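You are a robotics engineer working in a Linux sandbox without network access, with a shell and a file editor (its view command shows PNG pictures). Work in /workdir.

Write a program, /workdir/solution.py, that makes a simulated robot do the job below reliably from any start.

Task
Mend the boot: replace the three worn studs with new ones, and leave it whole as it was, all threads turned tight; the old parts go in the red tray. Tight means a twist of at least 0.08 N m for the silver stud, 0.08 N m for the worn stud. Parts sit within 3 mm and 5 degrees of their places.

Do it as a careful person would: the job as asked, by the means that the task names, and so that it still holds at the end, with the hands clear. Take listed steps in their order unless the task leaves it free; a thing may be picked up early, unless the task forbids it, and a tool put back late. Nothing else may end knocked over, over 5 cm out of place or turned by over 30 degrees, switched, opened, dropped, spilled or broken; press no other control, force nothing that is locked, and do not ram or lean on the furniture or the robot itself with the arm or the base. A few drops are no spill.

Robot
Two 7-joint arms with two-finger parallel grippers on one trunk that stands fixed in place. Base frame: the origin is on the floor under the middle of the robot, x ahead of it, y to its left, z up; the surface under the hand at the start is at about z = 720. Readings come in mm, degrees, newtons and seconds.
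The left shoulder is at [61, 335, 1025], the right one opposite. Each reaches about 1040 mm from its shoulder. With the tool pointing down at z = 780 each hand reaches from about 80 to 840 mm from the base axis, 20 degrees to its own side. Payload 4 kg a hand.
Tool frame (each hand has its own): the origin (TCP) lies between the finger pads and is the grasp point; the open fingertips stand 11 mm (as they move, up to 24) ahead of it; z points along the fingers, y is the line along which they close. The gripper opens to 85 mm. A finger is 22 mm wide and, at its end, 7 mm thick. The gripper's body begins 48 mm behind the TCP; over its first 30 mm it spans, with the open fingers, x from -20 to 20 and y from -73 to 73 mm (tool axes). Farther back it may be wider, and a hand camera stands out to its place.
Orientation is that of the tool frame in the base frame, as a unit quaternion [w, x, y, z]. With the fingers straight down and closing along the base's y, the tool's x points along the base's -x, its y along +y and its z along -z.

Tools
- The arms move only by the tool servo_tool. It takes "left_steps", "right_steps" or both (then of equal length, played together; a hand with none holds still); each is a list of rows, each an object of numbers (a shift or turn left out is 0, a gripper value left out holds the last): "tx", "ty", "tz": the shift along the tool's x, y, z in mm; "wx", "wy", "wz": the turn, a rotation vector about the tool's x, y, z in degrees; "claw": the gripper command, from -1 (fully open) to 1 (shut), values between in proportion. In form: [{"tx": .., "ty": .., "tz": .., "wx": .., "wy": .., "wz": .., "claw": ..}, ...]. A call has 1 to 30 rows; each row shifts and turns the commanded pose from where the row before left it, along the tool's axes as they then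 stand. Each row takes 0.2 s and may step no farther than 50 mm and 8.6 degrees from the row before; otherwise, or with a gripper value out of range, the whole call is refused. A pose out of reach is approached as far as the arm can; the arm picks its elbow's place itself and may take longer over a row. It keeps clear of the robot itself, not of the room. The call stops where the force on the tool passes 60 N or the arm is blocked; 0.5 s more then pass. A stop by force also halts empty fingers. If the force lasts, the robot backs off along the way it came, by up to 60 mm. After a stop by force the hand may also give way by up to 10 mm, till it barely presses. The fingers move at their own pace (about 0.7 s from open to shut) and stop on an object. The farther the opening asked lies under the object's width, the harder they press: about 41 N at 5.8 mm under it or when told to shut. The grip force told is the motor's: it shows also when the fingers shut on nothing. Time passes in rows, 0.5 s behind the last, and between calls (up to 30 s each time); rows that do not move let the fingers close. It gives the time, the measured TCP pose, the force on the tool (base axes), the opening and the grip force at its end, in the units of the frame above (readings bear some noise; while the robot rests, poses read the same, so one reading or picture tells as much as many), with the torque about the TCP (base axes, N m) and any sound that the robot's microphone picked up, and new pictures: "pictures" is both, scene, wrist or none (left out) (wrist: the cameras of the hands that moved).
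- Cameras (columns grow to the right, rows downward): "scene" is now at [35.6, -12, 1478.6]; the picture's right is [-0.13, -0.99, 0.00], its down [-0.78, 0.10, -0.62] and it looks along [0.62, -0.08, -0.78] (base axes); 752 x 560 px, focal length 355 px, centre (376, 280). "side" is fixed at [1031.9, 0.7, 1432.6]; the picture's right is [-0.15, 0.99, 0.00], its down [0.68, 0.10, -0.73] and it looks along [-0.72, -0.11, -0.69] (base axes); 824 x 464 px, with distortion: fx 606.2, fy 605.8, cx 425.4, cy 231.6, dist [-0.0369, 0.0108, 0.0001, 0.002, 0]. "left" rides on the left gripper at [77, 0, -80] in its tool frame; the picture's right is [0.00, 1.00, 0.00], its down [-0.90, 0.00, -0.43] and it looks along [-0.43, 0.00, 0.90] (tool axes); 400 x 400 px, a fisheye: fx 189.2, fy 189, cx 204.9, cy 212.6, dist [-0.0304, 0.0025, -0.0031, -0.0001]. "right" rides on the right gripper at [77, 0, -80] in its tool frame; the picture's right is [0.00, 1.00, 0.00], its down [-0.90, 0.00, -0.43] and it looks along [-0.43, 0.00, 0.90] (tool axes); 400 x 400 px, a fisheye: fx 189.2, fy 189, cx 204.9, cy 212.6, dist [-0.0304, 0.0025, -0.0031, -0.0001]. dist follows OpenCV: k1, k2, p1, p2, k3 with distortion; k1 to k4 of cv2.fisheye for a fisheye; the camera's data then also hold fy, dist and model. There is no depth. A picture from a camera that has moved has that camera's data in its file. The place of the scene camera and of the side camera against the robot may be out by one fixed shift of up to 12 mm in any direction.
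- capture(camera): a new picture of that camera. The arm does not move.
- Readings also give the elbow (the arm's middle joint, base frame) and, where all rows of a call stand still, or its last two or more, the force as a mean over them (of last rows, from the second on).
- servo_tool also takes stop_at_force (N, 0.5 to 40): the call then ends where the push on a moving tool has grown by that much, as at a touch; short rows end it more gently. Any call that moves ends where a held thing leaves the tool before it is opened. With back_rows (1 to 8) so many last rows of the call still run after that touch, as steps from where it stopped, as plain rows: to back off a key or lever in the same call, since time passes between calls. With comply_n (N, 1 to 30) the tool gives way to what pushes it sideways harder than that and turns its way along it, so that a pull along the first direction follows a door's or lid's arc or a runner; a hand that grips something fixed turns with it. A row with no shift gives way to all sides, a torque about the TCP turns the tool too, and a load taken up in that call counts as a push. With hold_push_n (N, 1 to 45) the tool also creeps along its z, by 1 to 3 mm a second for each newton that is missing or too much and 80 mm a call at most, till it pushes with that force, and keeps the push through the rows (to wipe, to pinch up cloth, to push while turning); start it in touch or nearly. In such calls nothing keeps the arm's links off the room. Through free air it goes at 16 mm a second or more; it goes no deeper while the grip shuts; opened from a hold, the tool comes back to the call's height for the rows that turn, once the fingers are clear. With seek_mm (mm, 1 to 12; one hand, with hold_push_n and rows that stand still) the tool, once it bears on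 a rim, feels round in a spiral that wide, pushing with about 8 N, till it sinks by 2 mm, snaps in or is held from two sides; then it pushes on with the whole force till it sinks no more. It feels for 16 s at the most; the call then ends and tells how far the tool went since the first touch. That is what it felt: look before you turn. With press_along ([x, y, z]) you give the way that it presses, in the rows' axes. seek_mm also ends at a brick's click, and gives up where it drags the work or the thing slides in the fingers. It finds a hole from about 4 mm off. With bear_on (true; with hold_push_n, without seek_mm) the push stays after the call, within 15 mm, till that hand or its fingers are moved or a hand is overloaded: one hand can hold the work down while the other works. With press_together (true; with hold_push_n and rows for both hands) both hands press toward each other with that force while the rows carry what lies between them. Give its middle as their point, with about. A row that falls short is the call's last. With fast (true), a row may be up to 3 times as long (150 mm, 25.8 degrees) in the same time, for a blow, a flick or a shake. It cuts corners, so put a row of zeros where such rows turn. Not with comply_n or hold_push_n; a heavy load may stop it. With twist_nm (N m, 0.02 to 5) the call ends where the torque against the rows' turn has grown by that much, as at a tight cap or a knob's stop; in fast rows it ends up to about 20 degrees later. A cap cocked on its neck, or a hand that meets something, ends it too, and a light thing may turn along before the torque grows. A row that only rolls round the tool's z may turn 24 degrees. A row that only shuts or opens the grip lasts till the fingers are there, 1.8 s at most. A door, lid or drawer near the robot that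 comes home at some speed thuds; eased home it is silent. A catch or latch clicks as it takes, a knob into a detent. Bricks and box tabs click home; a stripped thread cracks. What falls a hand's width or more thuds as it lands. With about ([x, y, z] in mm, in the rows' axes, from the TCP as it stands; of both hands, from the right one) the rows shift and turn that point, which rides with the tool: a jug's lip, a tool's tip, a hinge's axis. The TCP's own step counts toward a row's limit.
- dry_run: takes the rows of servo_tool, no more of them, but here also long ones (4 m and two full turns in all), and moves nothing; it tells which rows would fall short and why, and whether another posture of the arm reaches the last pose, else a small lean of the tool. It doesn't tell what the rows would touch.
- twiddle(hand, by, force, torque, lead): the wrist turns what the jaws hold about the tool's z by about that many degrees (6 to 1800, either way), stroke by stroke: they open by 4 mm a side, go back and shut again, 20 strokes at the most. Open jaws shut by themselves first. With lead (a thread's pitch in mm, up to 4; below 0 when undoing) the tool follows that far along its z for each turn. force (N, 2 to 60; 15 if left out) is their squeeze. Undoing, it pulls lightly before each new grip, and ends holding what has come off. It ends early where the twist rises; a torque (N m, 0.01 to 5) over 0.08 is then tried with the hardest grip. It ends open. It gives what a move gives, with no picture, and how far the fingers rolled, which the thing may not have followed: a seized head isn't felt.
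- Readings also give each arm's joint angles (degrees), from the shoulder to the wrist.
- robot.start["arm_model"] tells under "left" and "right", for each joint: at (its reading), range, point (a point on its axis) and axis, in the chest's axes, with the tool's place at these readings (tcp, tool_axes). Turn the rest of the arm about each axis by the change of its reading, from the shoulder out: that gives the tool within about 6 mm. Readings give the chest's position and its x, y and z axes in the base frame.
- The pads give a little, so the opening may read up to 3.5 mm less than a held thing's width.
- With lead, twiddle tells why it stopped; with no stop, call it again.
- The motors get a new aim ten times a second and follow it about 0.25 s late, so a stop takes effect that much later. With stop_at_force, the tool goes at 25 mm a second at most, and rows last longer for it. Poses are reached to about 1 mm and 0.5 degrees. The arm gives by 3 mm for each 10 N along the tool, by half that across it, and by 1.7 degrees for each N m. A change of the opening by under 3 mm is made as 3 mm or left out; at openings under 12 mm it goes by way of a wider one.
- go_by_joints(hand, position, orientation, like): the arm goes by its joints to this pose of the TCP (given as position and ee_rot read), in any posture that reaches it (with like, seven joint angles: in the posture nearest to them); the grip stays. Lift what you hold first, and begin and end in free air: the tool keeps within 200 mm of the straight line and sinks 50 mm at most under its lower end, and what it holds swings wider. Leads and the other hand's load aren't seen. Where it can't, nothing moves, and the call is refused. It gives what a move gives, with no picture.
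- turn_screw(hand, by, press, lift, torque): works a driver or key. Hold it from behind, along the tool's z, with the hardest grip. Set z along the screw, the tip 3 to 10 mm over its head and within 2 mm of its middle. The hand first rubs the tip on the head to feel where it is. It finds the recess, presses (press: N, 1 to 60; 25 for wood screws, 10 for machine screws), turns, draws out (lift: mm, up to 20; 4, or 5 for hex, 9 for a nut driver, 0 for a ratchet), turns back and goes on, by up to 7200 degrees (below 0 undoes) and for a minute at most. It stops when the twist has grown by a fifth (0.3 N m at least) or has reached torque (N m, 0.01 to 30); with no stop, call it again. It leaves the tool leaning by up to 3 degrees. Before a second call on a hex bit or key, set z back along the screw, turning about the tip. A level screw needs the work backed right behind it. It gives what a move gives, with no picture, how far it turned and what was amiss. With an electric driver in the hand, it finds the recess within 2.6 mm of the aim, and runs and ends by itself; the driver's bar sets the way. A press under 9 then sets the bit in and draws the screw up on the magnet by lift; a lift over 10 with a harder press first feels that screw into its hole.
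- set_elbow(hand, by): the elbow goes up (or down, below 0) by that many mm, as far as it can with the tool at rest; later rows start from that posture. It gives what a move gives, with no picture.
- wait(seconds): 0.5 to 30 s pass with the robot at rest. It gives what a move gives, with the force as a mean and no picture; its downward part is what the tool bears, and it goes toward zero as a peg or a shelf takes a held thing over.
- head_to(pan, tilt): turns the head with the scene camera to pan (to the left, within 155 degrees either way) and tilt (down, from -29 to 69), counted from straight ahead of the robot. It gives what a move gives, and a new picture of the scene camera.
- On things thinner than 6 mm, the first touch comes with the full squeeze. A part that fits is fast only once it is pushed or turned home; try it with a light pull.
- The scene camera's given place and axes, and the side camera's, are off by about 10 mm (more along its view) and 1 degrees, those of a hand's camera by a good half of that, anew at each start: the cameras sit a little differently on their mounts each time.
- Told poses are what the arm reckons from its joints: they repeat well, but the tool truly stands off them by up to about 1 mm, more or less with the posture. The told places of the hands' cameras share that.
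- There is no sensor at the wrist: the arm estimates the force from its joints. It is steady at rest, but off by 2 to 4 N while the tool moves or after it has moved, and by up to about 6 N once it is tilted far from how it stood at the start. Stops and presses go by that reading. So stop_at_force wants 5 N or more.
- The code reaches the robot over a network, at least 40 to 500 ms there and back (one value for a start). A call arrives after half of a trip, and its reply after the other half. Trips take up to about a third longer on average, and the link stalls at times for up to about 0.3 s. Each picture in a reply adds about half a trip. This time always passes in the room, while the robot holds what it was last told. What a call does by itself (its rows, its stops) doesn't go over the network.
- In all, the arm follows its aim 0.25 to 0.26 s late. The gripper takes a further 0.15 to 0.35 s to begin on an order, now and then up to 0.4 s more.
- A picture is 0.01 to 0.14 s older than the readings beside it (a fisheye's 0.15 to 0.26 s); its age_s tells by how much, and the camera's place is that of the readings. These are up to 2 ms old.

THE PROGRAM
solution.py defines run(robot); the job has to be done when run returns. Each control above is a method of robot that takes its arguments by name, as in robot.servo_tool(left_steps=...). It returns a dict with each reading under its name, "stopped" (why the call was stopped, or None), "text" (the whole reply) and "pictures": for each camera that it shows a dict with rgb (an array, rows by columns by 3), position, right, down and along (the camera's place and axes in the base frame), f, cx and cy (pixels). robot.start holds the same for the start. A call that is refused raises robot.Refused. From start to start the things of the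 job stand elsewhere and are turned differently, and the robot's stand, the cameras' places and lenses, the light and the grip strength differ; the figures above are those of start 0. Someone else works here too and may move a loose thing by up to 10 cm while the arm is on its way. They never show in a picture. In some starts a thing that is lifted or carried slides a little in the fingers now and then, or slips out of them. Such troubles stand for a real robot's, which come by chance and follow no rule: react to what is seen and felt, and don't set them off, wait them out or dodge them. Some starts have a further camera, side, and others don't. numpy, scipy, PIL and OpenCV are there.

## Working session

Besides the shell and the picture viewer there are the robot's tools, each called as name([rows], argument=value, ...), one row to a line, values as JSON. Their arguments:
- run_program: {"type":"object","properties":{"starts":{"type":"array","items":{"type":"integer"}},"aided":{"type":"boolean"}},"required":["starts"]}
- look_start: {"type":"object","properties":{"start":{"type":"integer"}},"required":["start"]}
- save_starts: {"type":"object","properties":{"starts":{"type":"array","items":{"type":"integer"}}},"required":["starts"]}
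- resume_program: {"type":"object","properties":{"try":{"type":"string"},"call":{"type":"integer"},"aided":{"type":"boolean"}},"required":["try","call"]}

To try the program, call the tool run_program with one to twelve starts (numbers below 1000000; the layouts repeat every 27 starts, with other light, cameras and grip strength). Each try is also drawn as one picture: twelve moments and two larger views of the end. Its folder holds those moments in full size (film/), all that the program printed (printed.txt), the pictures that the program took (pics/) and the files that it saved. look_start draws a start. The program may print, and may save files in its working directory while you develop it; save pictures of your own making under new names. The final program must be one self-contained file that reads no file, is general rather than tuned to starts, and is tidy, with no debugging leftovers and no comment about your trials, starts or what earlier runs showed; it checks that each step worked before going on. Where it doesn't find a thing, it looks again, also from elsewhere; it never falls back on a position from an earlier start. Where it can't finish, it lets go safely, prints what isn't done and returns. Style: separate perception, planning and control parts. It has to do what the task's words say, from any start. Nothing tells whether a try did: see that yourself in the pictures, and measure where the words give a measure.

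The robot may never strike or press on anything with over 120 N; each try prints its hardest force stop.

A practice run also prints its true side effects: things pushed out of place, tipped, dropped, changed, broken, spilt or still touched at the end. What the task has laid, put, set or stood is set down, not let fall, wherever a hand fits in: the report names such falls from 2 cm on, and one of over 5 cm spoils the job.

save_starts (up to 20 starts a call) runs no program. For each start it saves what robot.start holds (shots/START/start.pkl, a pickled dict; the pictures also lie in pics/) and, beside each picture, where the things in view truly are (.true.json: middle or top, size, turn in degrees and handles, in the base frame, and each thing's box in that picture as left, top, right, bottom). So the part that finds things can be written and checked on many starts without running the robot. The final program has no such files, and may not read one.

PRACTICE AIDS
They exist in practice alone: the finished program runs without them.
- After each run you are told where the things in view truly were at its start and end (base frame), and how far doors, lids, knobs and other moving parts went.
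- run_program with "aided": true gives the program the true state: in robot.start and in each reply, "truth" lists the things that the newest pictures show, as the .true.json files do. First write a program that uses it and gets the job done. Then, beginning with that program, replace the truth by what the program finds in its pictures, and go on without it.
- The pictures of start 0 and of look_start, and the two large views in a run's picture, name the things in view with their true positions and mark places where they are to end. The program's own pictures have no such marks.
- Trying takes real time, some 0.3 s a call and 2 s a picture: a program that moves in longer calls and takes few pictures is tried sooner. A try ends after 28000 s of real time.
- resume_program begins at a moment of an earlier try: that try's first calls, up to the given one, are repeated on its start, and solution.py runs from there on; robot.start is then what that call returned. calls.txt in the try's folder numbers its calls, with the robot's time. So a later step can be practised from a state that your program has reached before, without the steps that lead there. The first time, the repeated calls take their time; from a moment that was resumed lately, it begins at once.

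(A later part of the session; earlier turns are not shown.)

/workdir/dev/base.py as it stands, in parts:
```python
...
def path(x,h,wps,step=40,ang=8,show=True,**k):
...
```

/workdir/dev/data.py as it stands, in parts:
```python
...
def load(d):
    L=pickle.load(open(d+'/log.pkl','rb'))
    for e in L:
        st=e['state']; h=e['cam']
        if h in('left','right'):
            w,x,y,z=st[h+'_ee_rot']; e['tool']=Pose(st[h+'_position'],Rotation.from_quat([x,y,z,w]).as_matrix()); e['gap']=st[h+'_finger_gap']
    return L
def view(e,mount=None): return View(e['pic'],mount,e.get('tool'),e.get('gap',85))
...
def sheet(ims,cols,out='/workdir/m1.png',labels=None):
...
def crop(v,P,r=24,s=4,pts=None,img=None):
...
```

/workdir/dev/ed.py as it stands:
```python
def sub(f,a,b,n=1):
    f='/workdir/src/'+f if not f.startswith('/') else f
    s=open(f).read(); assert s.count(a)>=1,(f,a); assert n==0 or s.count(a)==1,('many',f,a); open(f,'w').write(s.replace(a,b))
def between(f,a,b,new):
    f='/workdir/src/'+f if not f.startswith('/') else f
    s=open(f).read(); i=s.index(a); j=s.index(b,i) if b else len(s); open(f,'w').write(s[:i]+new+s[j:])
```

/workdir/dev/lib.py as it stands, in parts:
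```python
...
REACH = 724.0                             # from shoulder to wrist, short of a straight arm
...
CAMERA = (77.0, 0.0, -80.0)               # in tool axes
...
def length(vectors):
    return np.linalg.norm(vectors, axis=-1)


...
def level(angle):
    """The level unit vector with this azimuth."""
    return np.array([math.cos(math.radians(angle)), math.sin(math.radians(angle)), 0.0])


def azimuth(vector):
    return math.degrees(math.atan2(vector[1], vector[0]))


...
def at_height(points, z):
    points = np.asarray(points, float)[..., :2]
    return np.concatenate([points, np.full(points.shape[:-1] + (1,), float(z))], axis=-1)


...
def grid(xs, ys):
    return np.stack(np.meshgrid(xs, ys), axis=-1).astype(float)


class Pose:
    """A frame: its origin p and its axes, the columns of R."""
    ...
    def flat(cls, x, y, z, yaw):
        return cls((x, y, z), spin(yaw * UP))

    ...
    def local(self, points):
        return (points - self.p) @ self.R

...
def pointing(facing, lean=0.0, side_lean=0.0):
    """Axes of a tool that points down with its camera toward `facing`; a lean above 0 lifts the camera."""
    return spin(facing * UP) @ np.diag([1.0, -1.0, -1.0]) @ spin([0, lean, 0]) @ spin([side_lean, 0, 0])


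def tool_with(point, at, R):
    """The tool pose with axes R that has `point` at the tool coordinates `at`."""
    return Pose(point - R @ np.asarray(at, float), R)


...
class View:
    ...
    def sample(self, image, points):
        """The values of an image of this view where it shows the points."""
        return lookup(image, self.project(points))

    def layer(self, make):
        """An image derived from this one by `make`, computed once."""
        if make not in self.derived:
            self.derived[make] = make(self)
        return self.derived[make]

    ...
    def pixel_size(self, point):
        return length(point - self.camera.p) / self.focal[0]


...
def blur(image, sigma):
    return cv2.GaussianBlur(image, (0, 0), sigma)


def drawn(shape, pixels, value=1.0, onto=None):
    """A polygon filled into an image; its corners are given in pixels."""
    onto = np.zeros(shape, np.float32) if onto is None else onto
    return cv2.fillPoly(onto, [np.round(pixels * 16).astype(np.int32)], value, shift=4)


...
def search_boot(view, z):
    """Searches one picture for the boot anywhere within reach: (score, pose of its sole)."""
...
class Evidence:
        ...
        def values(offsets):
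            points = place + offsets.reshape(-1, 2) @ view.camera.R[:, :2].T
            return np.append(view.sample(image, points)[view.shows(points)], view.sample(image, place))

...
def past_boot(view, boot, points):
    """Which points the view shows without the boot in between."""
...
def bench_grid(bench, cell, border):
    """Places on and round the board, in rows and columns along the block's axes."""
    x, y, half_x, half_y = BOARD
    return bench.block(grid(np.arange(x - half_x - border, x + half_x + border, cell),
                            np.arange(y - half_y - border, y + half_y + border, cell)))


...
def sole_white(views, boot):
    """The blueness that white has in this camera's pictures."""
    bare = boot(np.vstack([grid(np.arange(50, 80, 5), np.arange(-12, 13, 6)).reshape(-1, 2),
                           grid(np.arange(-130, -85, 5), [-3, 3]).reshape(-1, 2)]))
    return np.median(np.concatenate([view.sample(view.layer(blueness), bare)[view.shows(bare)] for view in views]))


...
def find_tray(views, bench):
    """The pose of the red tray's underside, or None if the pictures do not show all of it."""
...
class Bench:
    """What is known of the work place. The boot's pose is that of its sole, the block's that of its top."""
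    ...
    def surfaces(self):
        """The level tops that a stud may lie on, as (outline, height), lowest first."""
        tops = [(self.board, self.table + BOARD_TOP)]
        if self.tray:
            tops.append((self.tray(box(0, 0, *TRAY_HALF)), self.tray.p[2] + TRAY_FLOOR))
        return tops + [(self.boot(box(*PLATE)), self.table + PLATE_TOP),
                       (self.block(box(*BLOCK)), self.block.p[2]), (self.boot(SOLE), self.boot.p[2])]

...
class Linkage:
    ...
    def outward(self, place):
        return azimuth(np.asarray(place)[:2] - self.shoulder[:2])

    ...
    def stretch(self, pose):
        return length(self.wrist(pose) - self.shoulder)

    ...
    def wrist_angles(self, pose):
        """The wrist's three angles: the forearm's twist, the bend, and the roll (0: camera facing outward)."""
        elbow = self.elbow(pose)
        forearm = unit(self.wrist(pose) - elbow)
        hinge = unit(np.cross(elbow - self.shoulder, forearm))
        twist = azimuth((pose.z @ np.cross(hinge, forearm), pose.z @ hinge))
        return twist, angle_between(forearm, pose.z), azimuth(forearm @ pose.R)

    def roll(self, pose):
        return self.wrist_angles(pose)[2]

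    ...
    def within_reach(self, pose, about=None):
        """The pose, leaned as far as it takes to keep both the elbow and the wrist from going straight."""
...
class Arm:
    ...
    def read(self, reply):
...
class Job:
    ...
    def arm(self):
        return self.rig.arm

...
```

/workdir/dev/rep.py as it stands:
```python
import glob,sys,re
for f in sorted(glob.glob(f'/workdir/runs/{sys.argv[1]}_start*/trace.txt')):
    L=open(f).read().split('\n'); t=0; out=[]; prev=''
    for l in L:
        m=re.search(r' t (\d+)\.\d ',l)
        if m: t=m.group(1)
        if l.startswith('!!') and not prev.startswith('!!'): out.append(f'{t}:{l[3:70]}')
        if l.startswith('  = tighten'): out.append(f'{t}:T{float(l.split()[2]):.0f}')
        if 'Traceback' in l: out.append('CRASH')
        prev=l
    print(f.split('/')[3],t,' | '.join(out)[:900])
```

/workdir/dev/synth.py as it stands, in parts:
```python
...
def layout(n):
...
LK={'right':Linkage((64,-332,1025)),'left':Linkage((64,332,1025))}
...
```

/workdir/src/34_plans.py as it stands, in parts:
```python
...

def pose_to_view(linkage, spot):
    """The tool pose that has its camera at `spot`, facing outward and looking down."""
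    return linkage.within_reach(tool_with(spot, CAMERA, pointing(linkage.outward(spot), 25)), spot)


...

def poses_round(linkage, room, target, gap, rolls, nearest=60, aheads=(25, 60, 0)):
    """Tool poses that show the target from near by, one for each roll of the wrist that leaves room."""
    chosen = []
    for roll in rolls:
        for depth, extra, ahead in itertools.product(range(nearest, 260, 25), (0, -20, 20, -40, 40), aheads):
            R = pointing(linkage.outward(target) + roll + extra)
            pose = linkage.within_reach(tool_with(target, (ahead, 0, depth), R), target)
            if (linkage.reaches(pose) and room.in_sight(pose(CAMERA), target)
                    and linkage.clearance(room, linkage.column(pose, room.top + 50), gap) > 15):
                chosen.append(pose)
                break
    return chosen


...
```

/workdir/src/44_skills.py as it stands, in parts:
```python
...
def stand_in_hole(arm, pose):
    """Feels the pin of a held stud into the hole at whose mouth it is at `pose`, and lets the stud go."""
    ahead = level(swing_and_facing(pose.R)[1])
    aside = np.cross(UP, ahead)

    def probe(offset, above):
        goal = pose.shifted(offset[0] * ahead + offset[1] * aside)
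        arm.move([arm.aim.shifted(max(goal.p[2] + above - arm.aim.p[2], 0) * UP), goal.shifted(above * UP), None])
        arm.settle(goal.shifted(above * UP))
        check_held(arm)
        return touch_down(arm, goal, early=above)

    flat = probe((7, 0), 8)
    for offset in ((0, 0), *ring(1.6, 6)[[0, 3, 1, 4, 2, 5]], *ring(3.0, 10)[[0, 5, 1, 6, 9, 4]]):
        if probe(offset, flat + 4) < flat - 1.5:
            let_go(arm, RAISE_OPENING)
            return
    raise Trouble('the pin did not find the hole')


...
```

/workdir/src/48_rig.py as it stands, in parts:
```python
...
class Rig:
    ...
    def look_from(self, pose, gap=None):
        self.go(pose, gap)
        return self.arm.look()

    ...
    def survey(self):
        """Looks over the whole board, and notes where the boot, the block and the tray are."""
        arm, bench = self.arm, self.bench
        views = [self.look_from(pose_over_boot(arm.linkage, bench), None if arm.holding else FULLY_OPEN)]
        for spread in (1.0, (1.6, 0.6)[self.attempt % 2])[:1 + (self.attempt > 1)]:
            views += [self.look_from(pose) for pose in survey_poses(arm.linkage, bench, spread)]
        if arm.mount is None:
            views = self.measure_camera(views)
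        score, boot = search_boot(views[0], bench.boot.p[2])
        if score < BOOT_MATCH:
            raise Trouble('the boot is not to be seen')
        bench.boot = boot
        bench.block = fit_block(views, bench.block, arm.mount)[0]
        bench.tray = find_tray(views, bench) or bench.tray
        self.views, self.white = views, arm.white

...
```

```bash
cd /workdir/dev && cat > d20.py <<'E'
from data import *
import re
def run20(d):
    """entries with views remounted as in the run; bench from the trace"""
    L=load(d); tr=open(d+'/trace.txt').read()
    mounts={}; side='right'; blocks=[]
    for l in tr.split('\n'):
        m=re.match(r'  \. \w+ ([lr]) ',l)
        if m: side={'l':'left','r':'right'}[m.group(1)]
        m=re.match(r'  = fit_block \(array\(\[(.*?)\]\), ([-\d.]+), array\(\[(.*?)\]\)\)',l)
        if m: mounts[side]=np.array([float(x) for x in m.group(3).split(',')]); blocks.append(([float(x) for x in m.group(1).split(',')],float(m.group(2))))
    for e in L:
        if e['cam'] in mounts: e['view']=view(e,mounts[e['cam']])
    L=[e for e in L if 'view' in e]
    block=Pose.flat(*blocks[2][0],blocks[2][1])
    sc,boot=search_boot([e for e in L if e['tag']=='survey'][0]['view'],block.p[2]+111)
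    bench=Bench(block.p[2]-21,boot,block)
    G=groups(L,'survey'); bench.tray=find_tray([e['view'] for e in G[0]],bench)
    white={}
    for c in mounts:
        V=[e['view'] for e in L if e['cam']==c and e['view'].camera.p[2]>1010]
        white[c]=sole_white(V[:7],boot)
    return L,bench,white
def groups(L,tag):
    out=[];cur=[]
    for e in L:
        if e['tag']==tag: cur.append(e)
        elif cur: out.append(cur); cur=[]
    return out+([cur] if cur else [])
def loose(G):
    s={}
    for e in G:
        for t in e['truth'] or []:
            if t['name'] in('silver stud','worn stud') and t['centre'][2]<800: s[t['name'],tuple(np.round(np.array(t['centre'])/8))]=t
    return list(s.values())
E
python - <<'E'
from d20 import *
ims=[];lab=[]
for n in (8,11,12,13,19,22,23,17):
    L,b,w=run20(f'/workdir/runs/020_start{n}')
    for G in groups(L,'survey')[1:]:
        T=loose(G); W=[t for t in T if t['name']=='worn stud']
        if W or n==17: break
    S=[t for t in T if t['name']=='silver stud']
    for t in W[:1]+S[:2-len(W[:1])]:
        P=np.array(t['centre'],float)
        V=sorted([e['view'] for e in G if past_boot(e['view'],b.boot,P[None]).all()],key=lambda v:v.pixel_size(P))[:3]
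        V+=[V[-1]]*(3-len(V))
        for v in V: ims.append(crop(v,P,20,4)); lab.append(f"{n} {t['name'][:4]} t{t['tilt']} {v.pixel_size(P):.1f}")
sheet(ims,6,labels=lab)
E
```

```text
(no output)
```

View /workdir/m1.png

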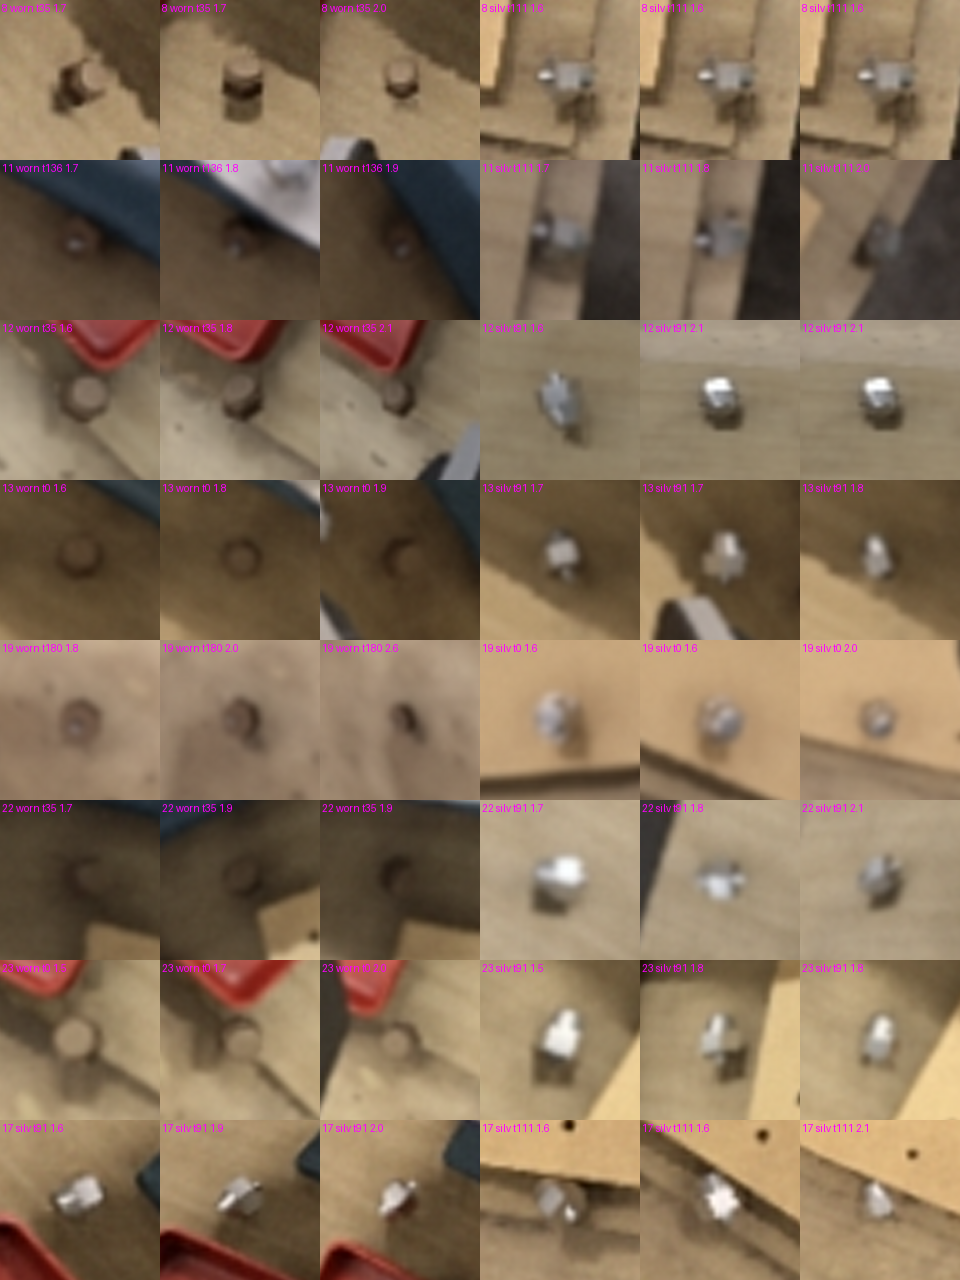

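```bash
cd /workdir && df -h . | tail -1; du -sh runs; python dev/rep.py 020 | cut -c1-420; echo; grep -n "slipped" -B6 runs/020_start13/trace.txt | sed -n '12,40p' | cut -c1-200 | grep -v "!!" | tail -9; grep "find_studs \[\(\]\|'new\)" runs/020_start13/trace.txt | cut -c1-200
```

```text
/dev/vda        252G  5.4G   76G   7% /
3.9G	runs
020_start11 2098 324:look_in_tray the stud slipped out of the fingers | 396:examine the worn stud is not where it was seen | 465:examine the worn stud is not where it was seen | 553:examine the worn stud is not where it was seen | 738:T1359 | 1130:T1358 | 1141:examine the new stud is not where it was seen | 1607:T1359 | 1633:examine the worn stud is not where it was seen | 1700:examine there is no way to look at a pl
020_start12 451 277:look_in_tray the stud slipped out of the fingers | 334:examine the worn stud is not where it was seen
020_start13 2578 310:look_in_tray the stud slipped out of the fingers | 394:descend the fingers met something on the way down | 456:examine the worn stud is not where it was seen | 545:examine the worn stud is not where it was seen | 730:T1360 | 1006:bring_new the stud slipped out of the fingers | 1058:advance a stud has left its socket | 1406:T1329 | 1407:stand_new_stud no loose new stud is to be seen | 1438:stand_n
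020_start14 782 365:bring_new the stud slipped out of the fingers | 418:advance a stud has left its socket | 727:T1358
020_start17 412 270:look_in_tray the stud slipped out of the fingers
020_start19 2001 313:look_in_tray the stud slipped out of the fingers | 384:examine the worn stud is not where it was seen | 451:examine the worn stud is not where it was seen | 552:still_there the stud is no longer where it was | 731:T1359 | 1119:T1358 | 1529:T1330 | 1555:examine the worn stud is not where it was seen | 1645:examine the worn stud is not where it was seen | 1725:examine the worn stud is not where it 
020_start20 708 355:bring_new the stud slipped out of the fingers | 401:advance a stud has left its socket | 661:T1358
020_start21 568 364:bring_new the stud slipped out of the fingers | 531:T1652
020_start22 1907 269:look_in_tray the stud slipped out of the fingers | 337:still_there the stud is no longer where it was | 425:still_there the stud is no longer where it was | 522:pick the fingers shut to 3 mm, which is not a stud | 685:T1357 | 751:raise_stud the stud slipped out of the fingers | 1136:T1338 | 1491:T1359 | 1506:examine the worn stud is not where it was seen | 1584:examine the worn stud is not where 
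020_start23 562 316:look_in_tray the stud slipped out of the fingers | 414:still_there the stud is no longer where it was
020_start8 565 259:stand_in_hole the pin did not find the hole | 447:look_in_tray the stud slipped out of the fingers
020_start9 900 454:bring_new the stud slipped out of the fingers | 507:advance a stud has left its socket | 841:T1328

495-  . servo r 7 {'stop_at_force': 14} t 998.8 [491.4, -164.9, 770.6] F [-0.2, 0.7, 1.2] Mz 0.12 g 29.6 J [-5, 51, -42, 102, 46, 46, 88]  
496-  . servo r 2  t 1000.1 [491.5, -164.9, 769.9] F [0.2, 0.5, 1.3] Mz 0.07 g 29.6 J [-5, 51, -42, 102, 46, 46, 88]  
497-  . servo r 2  t 1001.4 [491.8, -164.8, 766.5] F [0.8, 0.7, 0.7] Mz 0.15 g 29.6 J [-5, 51, -42, 102, 47, 46, 88]  
498-  . servo r 1  t 1002.8 [491.9, -164.8, 766.6] F [0.9, 0.5, 0.9] Mz 0.16 g 16.8 J [-5, 51, -42, 102, 47, 46, 88]  
499-  = held grip (array([ 1.2,  0.2, 19.6]), 0) thought (array([ 0.2, -0. , 19.2]), 0)
500-  . servo r 15  t 1006.5 [578.2, -115.6, 919.0] F [0.3, -0.2, -1.8] Mz 0.0 g 0.0 J [-2, 50, -52, 72, 39, 75, 110] stopped in row 10 (right hand): the held thing left the tool; the commanded pose i
  = find_studs ['new [537.5 -56.5 738.2] h-17 t90 s1.33', 'new [ 576.8 -196.3  738. ] h72 t88 s1.38', 'new [561.3   0.8 738.1] h45 t89 s1.08']
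  = find_studs ['new [563.9   2.7 739.7] h-159 t34 s1.22', 'new [ 577.2 -196.6  739.2] h89 t34 s1.27', 'new [ 491.  -165.1  751.8] h57 t30 s0.92']
  = find_studs ['new [562.1   2.2 740.4] h7 t180 s1.34', 'new [ 576.8 -197.3  739.4] h92 t34 s1.30', 'new [ 491.4 -165.1  751.6] h60 t30 s0.94']
  = find_studs ['new [564.2   2.8 739.6] h-157 t36 s1.36', 'new [ 576.7 -197.4  739.3] h91 t34 s1.29', 'new [ 495.8 -163.3  751. ] h-179 t34 s0.88']
  = find_studs ['new [560.7   1.1 739. ] h45 t35 s1.29', 'new [ 576.6 -197.4  739.3] h87 t34 s1.25', 'new [ 492.7 -163.6  752.4] h-1 t0 s0.83']
  = find_studs ['new [ 577.1 -196.9  739.6] h92 t34 s1.27']
  = find_studs ['new [ 577.5 -195.8  740.4] h28 t180 s1.28']
  = find_studs []
  = find_studs []
  = find_studs []
  = find_studs []
  = find_studs []
  = find_studs []
  = find_studs []
  = find_studs ['new [ 317.7 -126.6  730.4] h30 t36 s1.16']
  = find_studs []
  = find_studs []
```

```bash
cd /workdir && awk '/>> raise_stud/{f=1} f' runs/020_start8/trace.txt | grep "held\|touch_down\|plan_standing\|!!\|fit_loose" | head -28 | cut -c1-160; for s in 11 22; do echo == $s; grep "= find_tray" runs/020_start$s/trace.txt | awk '{print $4,$5,$6,$7,$8,$9}' | sed 's/\.[0-9]*//g' | uniq | tr '\n' ' ' | cut -c1-900; echo; done
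```

```text
  = touch_down -1.2
  = held grip (array([-3.8, -0.2, 21.4]), 91) thought (array([-2.7, -0. , 22.5]), 90)
  = plan_standing [ 497.1 -176.8  770.9] f-60 lean28
  = held travel (array([-2.8,  0.1, 21.3]), 2) thought (array([-2.7, -0. , 22.5]), 0)
  = touch_down -1.6
  = touch_down -1.7
  = touch_down -1.8
  = touch_down -2.9
  = touch_down -1.8
  = touch_down -2.7
  = touch_down -1.7
  = touch_down -1.5
  = touch_down -1.8
  = touch_down -2.9
  = touch_down -1.4
  = touch_down -1.7
  = touch_down -1.7
  = touch_down -2.0
!! stand_in_hole the pin did not find the hole
!! raise_stud the pin did not find the hole
!! stand_new_stud the pin did not find the hole
!! advance the pin did not find the hole
  = held travel (array([-3.3, -0.2, 20.6]), 74) thought (array([-2.7, -0. , 22.5]), 73)
  = touch_down -0.9
  = fit_loose_stud new [ 514.7 -137.9  749.8] h119 t92 s1.19
  = touch_down -1.2
  = held grip (array([-4. , -0. , 22.3]), 92) thought (array([-3.1,  0. , 23.1]), 90)
  = plan_standing [ 497.5 -177.5  771.3] f-59 lean28
== 11
, 154, 729]), 90)   154, 729]), 90)    155 , 729]), 90)   154, 729]), 90)    155 , 729]), 90)   , 154, 729]), 90)   , 155, 729]), 90)   154, 729]), 90)    155, 729]), 90)    , 154, 729]), 90)   154, 729]), 90)    165 , 729]), 105)   165 , 729]), 104)   164, 729]), 104)    164, 729]), 105)    

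== 22
515, -177, 729 ]), 121)  515, -175, 729 ]), 122)  514, -174, 729 ]), 121)  515 , -175, 729 ]), 121) 514, -175, 729 ]), 121)  515, -176, 729 ]), 122)  514, -175, 729 ]), 121)  486, -155, 729 ]), 166)  486, -156, 729 ]), 166)  487, -156, 729 ]), 166)  486, -156 , 729 ]), 166) 487, -156, 729 ]), 165)  486, -156, 729 ]), 166)  487, -156, 729 ]), 166)  485, -156, 729 ]), 166)  484, -156, 729 ]), 166)  
```

```bash
cd /workdir && python - <<'E'
import glob,re
rows=[]
for f in sorted(glob.glob('runs/019_start*/trace.txt')+glob.glob('runs/020_start*/trace.txt')):
    cur=None
    for l in open(f):
        if l.startswith(' > stand_in_hole'): cur=[]
        elif cur is not None and l.startswith('  = touch_down'): cur.append(float(l.split()[2]))
        elif cur is not None and (l.startswith('>>') or l.startswith('!!')):
            rows.append(cur); cur=None
print(len(rows)); print(' | '.join(f"{r[0]}: "+' '.join(f'{x-r[0]:.1f}' for x in r[1:]) for r in rows if r))
E
for s in 11 22; do echo == $s; grep -n "= find_tray\|stopped in\|>> pick\|>> put_in\|= plan_pick" runs/020_start$s/trace.txt | grep -B4 -m1 "165 , 729\|165\.[0-9 ]*, 729\|486\.[0-9 ]*, -15" | cut -c1-230; done
```

```text
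54
0.7: -3.5 | -0.9: 0.1 0.2 -2.0 | 0.5: -3.4 | -0.3: -3.1 | 0.8: -3.3 | -0.2: -3.1 | -0.1: -3.5 | -0.7: -2.8 | -0.6: -3.0 | 1.0: -4.7 | 0.5: -4.0 | 1.3: -4.3 | -1.4: -2.5 | -0.7: -0.1 -0.2 -2.8 | 0.9: -4.4 | -0.9: -2.8 | -0.9: -2.9 | -1.1: -2.7 | 0.4: -3.7 | -0.2: -3.4 | 0.8: -3.7 | 1.0: -4.8 | 0.3: -3.5 | -1.1: -2.5 | -1.0: -2.3 | -0.6: -2.7 | 0.1: -3.5 | -0.6: -3.1 | 0.3: -3.7 | -0.9: -2.3 | 1.4: -4.6 | 0.7: -4.1 | -0.7: -2.4 | 0.9: -3.6 | 0.9: -3.6 | -1.4: -2.3 | -0.3: -2.8 | 0.5: -3.9 | -0.1: -3.2 | 0.6: -4.1 | -0.6: -3.2 | -1.8: -0.5 -0.1 -2.2 | -0.6: -3.2 | 0.4: -3.0 | 1.5: -4.2 | 0.6: -4.3 | 0.6: -2.0 | -0.7: 0.1 -3.3 | -0.0: -2.1 | -0.6: -2.4 | -1.6: -0.1 -0.2 -1.3 -0.2 -1.1 -0.1 0.1 -0.2 -1.3 0.2 -0.1 -0.1 -0.4 | -0.9: -0.1 0.0 -2.4 | -0.7: -2.7 | -0.2: -3.1
== 11
47:  = plan_pick (np.float64(9.1), '[ 574.8 -123.5  756.5] f180 lean10', 35)
66:  . servo r 25 {'stop_at_force': 6.0} t 138.8 [516.2, -140.3, 768.2] F [0.8, -0.4, 0.0] Mz 0.1 g 20.3 J [12, 50, -26, 93, 38, 51, 43] stopped in row 16 (right hand): the force on the tool changed by as much as was asked; the co
81:  . servo r 18 {'stop_at_force': 6.0} t 162.0 [522.1, -156.0, 761.5] F [-1.4, 0.8, 0.4] Mz 0.31 g 32.0 J [-38, 91, -67, 78, 17, 63, 103] stopped in row 10 (right hand): the force on the tool changed by as much as was asked; the
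92:  . servo r 22 {'stop_at_force': 6.0} t 176.4 [484.3, -144.6, 770.4] F [0.9, 0.8, 1.3] Mz 0.0 g 19.2 J [28, 52, -21, 95, 50, 61, 31] stopped in row 13 (right hand): the force on the tool changed by as much as was asked; the com
98:  . servo r 17 {'stop_at_force': 6.0} t 184.5 [486.3, -152.0, 768.1] F [0.7, -0.3, 1.9] Mz 0.17 g 19.2 J [27, 51, -21, 97, 51, 59, 30] stopped in row 8 (right hand): the force on the tool changed by as much as was asked; the co
== 22
268:  = find_tray (array([ 514.2, -175.1,  729. ]), 121)
277:>> pick
278:  = plan_pick (np.float64(11.2), '[ 479.3 -200.9  758.7] f-13 lean9', 44)
279:  = plan_pick (np.float64(9.5), '[ 471.1 -207.   757.2] f-58 lean7', 32)
309:  = find_tray (array([ 486.9, -155.8,  729. ]), 166)
```

```bash
cd /workdir/dev && cat > t_change.py <<'E'
from d20 import *
def ground_grid(bench,cell,border,above):
    places = bench_grid(bench, cell, border)
    heights = np.full(places.shape[:2], bench.table, np.float32)
    for outline, top in bench.surfaces():
        drawn(None, (bench.block.local(outline) - bench.block.local(places[0, 0]))[:, :2] / cell, top, heights)
    places[..., 2] = heights + above
    return places
def logs(view): return blur(np.log(view.rgb+6),0.7)
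if __name__=='__main__':
  ims=[];lab=[]
  for n in (8,11,12,13,19,22,23,17):
    L,b,w=run20(f'/workdir/runs/020_start{n}')
    GG=groups(L,'survey'); R=GG[0]
    for G in GG[1:]:
        T=loose(G); W=[t for t in T if t['name']=='worn stud']
        if W or n==17: break
    P=ground_grid(b,2.0,150,5)
    tot=wt=0; D=[];Wt=[]
    for r,e in zip(R,G):
        v0,v1=r['view'],e['view']
        d=v0.sample(v0.layer(logs),P)-v1.sample(v1.layer(logs),P)
        ok=past_boot(v0,b.boot,P)&past_boot(v1,b.boot,P)
        d-=np.median(d[ok],axis=0); d=d.mean(-1)*ok
        d=cv2.morphologyEx(d.astype(np.float32),cv2.MORPH_TOPHAT,cv2.getStructuringElement(cv2.MORPH_ELLIPSE,(15,15)))
        d=blur(d,2.5)
        weights=ok*(1.6/v1.pixel_size(P)).clip(max=1.2)**4
        tot+=weights*d; wt+=weights
    print(n,R[0]['cam'],G[0]['cam'],[round(length(r['view'].camera.p-e['view'].camera.p),1) for r,e in zip(R,G)])
    m=np.dstack([np.clip(tot/(wt+.1)*1500,0,255)]*3).astype('u1').copy()
    for t in W:
        u=((b.block.local(np.array(t['centre'],float))-b.block.local(P[0,0]))[:2]/2).astype(int); cv2.circle(m,tuple(u.tolist()),14,(255,0,0))
    ims.append(m); lab.append(n)
  sheet(ims,3,labels=lab)
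E
python t_change.py
```

```text
8 right right [np.float64(3.4), np.float64(3.3), np.float64(1.9), np.float64(2.4), np.float64(1.7), np.float64(3.2), np.float64(3.9)]
11 right right [np.float64(3.5), np.float64(6.0), np.float64(3.8), np.float64(4.3), np.float64(2.0), np.float64(2.8), np.float64(3.8)]
12 right right [np.float64(7.6), np.float64(6.4), np.float64(8.6), np.float64(7.5), np.float64(7.3), np.float64(7.3), np.float64(7.0)]
13 right right [np.float64(4.8), np.float64(5.6), np.float64(6.0), np.float64(6.0), np.float64(6.2), np.float64(3.2), np.float64(2.3)]
19 right right [np.float64(4.5), np.float64(5.6), np.float64(3.5), np.float64(1.5), np.float64(2.9), np.float64(4.6), np.float64(5.5)]
22 right right [np.float64(3.9), np.float64(6.6), np.float64(5.8), np.float64(5.1), np.float64(3.2), np.float64(3.1), np.float64(5.3)]
23 right right [np.float64(3.9), np.float64(4.1), np.float64(4.6), np.float64(2.9), np.float64(3.2), np.float64(3.2), np.float64(3.5)]
17 right right [np.float64(9.2), np.float64(8.3), np.float64(8.4), np.float64(10.0), np.float64(8.0), np.float64(8.2), np.float64(9.1)]
```

View /workdir/m1.png

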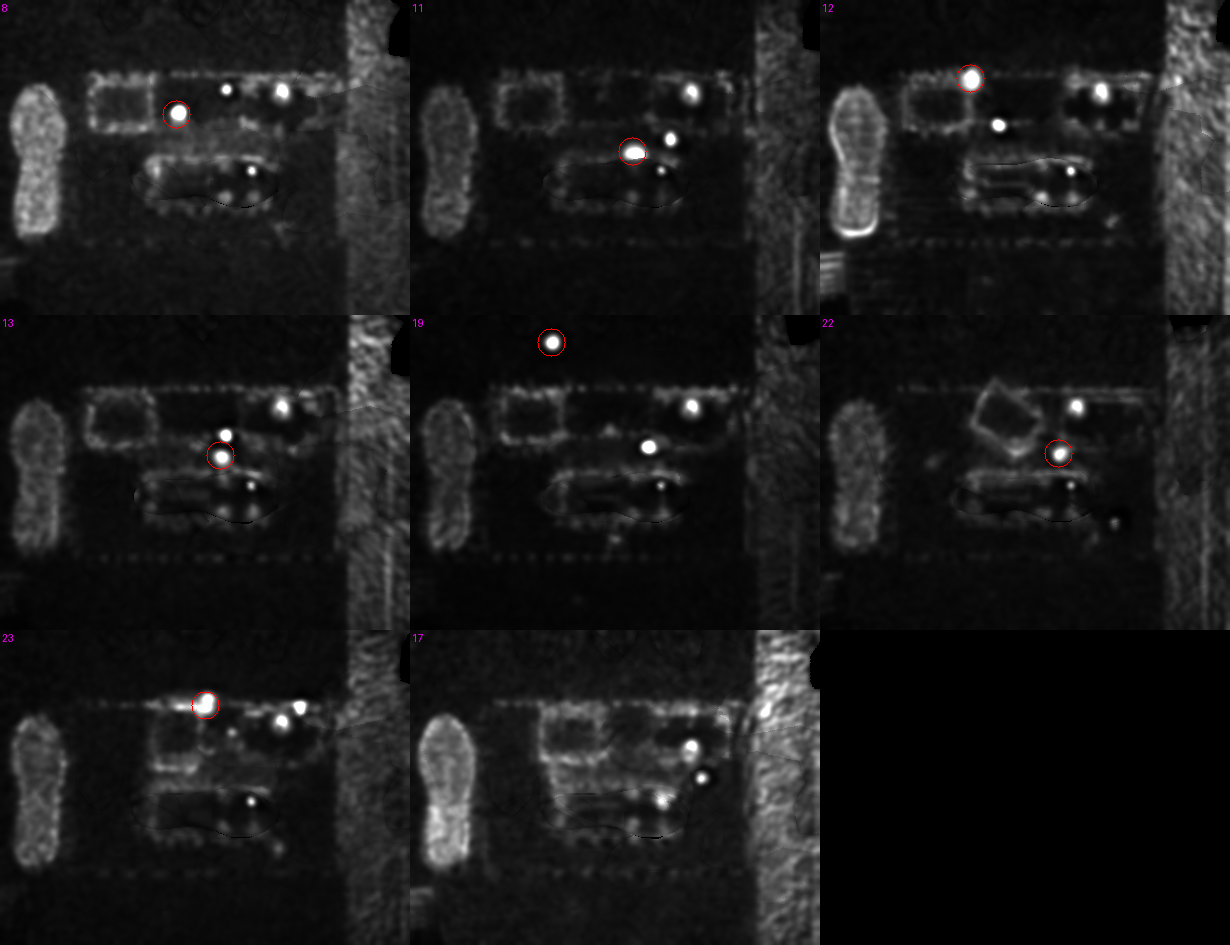

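```bash
cd /workdir/dev && python - <<'E'
from t_change import *
ims=[]
for n in (13,9):
    L,b,w=run20(f'/workdir/runs/020_start{n}')
    G=groups(L,'survey')[0]
    P=at_height(grid(np.arange(-450,451,2.)[::-1]+b.boot.p[1],np.arange(200,1100,2.)[::-1])[...,::-1],725)
    tot=wt=0
    for e in G:
        v=e['view']; ww=past_boot(v,b.boot,P)*(1.6/v.pixel_size(P)).clip(max=1.2)**4
        tot+=ww[...,None]*v.sample(v.rgb,P); wt+=ww
    m=(tot/(wt[...,None]+1e-4)).astype('u1').copy()
    c=np.clip(wt*150,0,255).astype('u1'); c=np.dstack([c]*3).copy()
    for x in range(300,1100,100): cv2.putText(c,str(x),(0,(1100-x)//2),0,0.4,(255,0,0))
    ims+=[m,c]
sheet(ims,2)
E
```

```text
(no output)
```

View /workdir/m1.png

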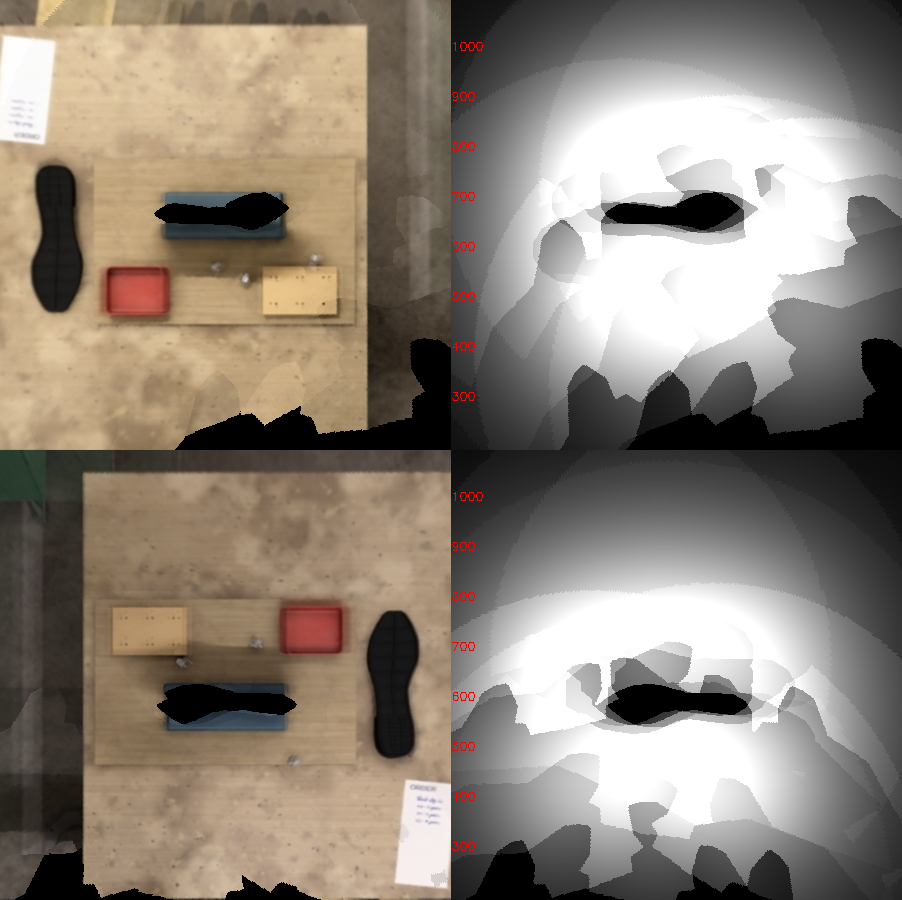

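```bash
cd /workdir && cat > /tmp/e5.py <<'E'
import sys,re; sys.path.insert(0,'/workdir/dev')
from ed import *
between('34_plans.py','def pose_to_view(','def poses_round','''def pose_to_view(linkage, spot, roll=0):
    """The tool pose that has its camera at `spot`, looking down; with no roll it faces outward."""
    return linkage.within_reach(tool_with(spot, CAMERA, pointing(linkage.outward(spot) + roll, 25)), spot)


def pose_over_boot(linkage, bench):
    return pose_to_view(linkage, at_height(bench.boot.p - 60 * level(linkage.outward(bench.boot.p)), bench.table + 360))


def survey_poses(linkage, bench, shift):
    """Poses from which the hand's camera sees both sides of the boot, the board and the table before it."""
    board = bench.block([(-320, 275), (-120, 275), (80, 250), (90, 0), (-120, 0), (-320, 0)])
    spots = [(spot - 35 * level(linkage.outward(spot)), 0) for spot in board]
    spots += [(bench.boot.p - 300 * level(azimuth(bench.boot.p) + side), 140) for side in (-25, 25)]
    poses = [pose_to_view(linkage, at_height(spot + shift, bench.table + 310), roll) for spot, roll in spots]
    return [pose for pose in poses if 330 < linkage.stretch(pose) <= REACH and abs(linkage.roll(pose)) < linkage.ROLL_LIMIT]


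''')
sub('48_rig.py','''        for spread in (1.0, (1.6, 0.6)[self.attempt % 2])[:1 + (self.attempt > 1)]:
            views += [self.look_from(pose) for pose in survey_poses(arm.linkage, bench, spread)]
''','''        shift = 45 * level(135 * self.attempt) * (self.attempt > 1)
        views += [self.look_from(pose) for pose in survey_poses(arm.linkage, bench, shift)]
''')
sub('44_skills.py','< flat - 1.5:','< flat - 1.0:')
E
python /tmp/e5.py && ./build.sh lib && cd dev && python - <<'E'
from synth import *
for n in (0,3,4,7,15,19,22):
    b,S=layout(n)
    for side,lk in LK.items():
        P=survey_poses(lk,b,0)
        print(n,side,len(P),[(p.p.round().astype(int).tolist(),np.round(lk.wrist_angles(p)).astype(int).tolist(),round(lk.stretch(p))) for p in P[-2:]])
E
```

```text
0 right 8 [([431, 126, 925], [14, 111, 146], 718), ([426, -141, 925], [12, 82, 156], 550)]
0 left 8 [([407, 84, 925], [12, 84, 155], 563), ([391, -178, 927], [14, 109, 147], 719)]
3 right 6 [([670, -578, 925], [0, 35, 0], 553), ([477, -182, 925], [12, 85, 155], 578)]
3 left 5 [([736, -406, 925], [0, 18, 0], 724), ([462, -238, 943], [15, 95, 150], 723)]
4 right 8 [([428, 166, 929], [14, 108, 147], 721), ([436, -110, 925], [12, 85, 155], 573)]
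4 left 8 [([399, 114, 925], [12, 81, 156], 542), ([399, -142, 925], [13, 109, 147], 711)]
7 right 8 [([503, 56, 925], [14, 111, 146], 717), ([460, -209, 925], [12, 83, 156], 556)]
7 left 7 [([476, 19, 925], [12, 96, 151], 652), ([446, -269, 948], [16, 91, 151], 721)]
15 right 7 [([566, -63, 925], [13, 106, 148], 701), ([474, -316, 925], [12, 82, 156], 551)]
15 left 4 [([694, -8, 925], [0, 43, 0], 612), ([557, -111, 937], [15, 99, 149], 721)]
19 right 8 [([454, 61, 925], [13, 102, 149], 687), ([410, -204, 925], [11, 78, 157], 513)]
19 left 8 [([426, 21, 925], [12, 90, 153], 614), ([384, -256, 939], [15, 97, 150], 718)]
22 right 8 [([481, -11, 925], [12, 97, 151], 661), ([400, -267, 925], [11, 76, 159], 489)]
22 left 7 [([450, -46, 925], [13, 100, 150], 674), ([380, -331, 953], [16, 88, 152], 723)]
```

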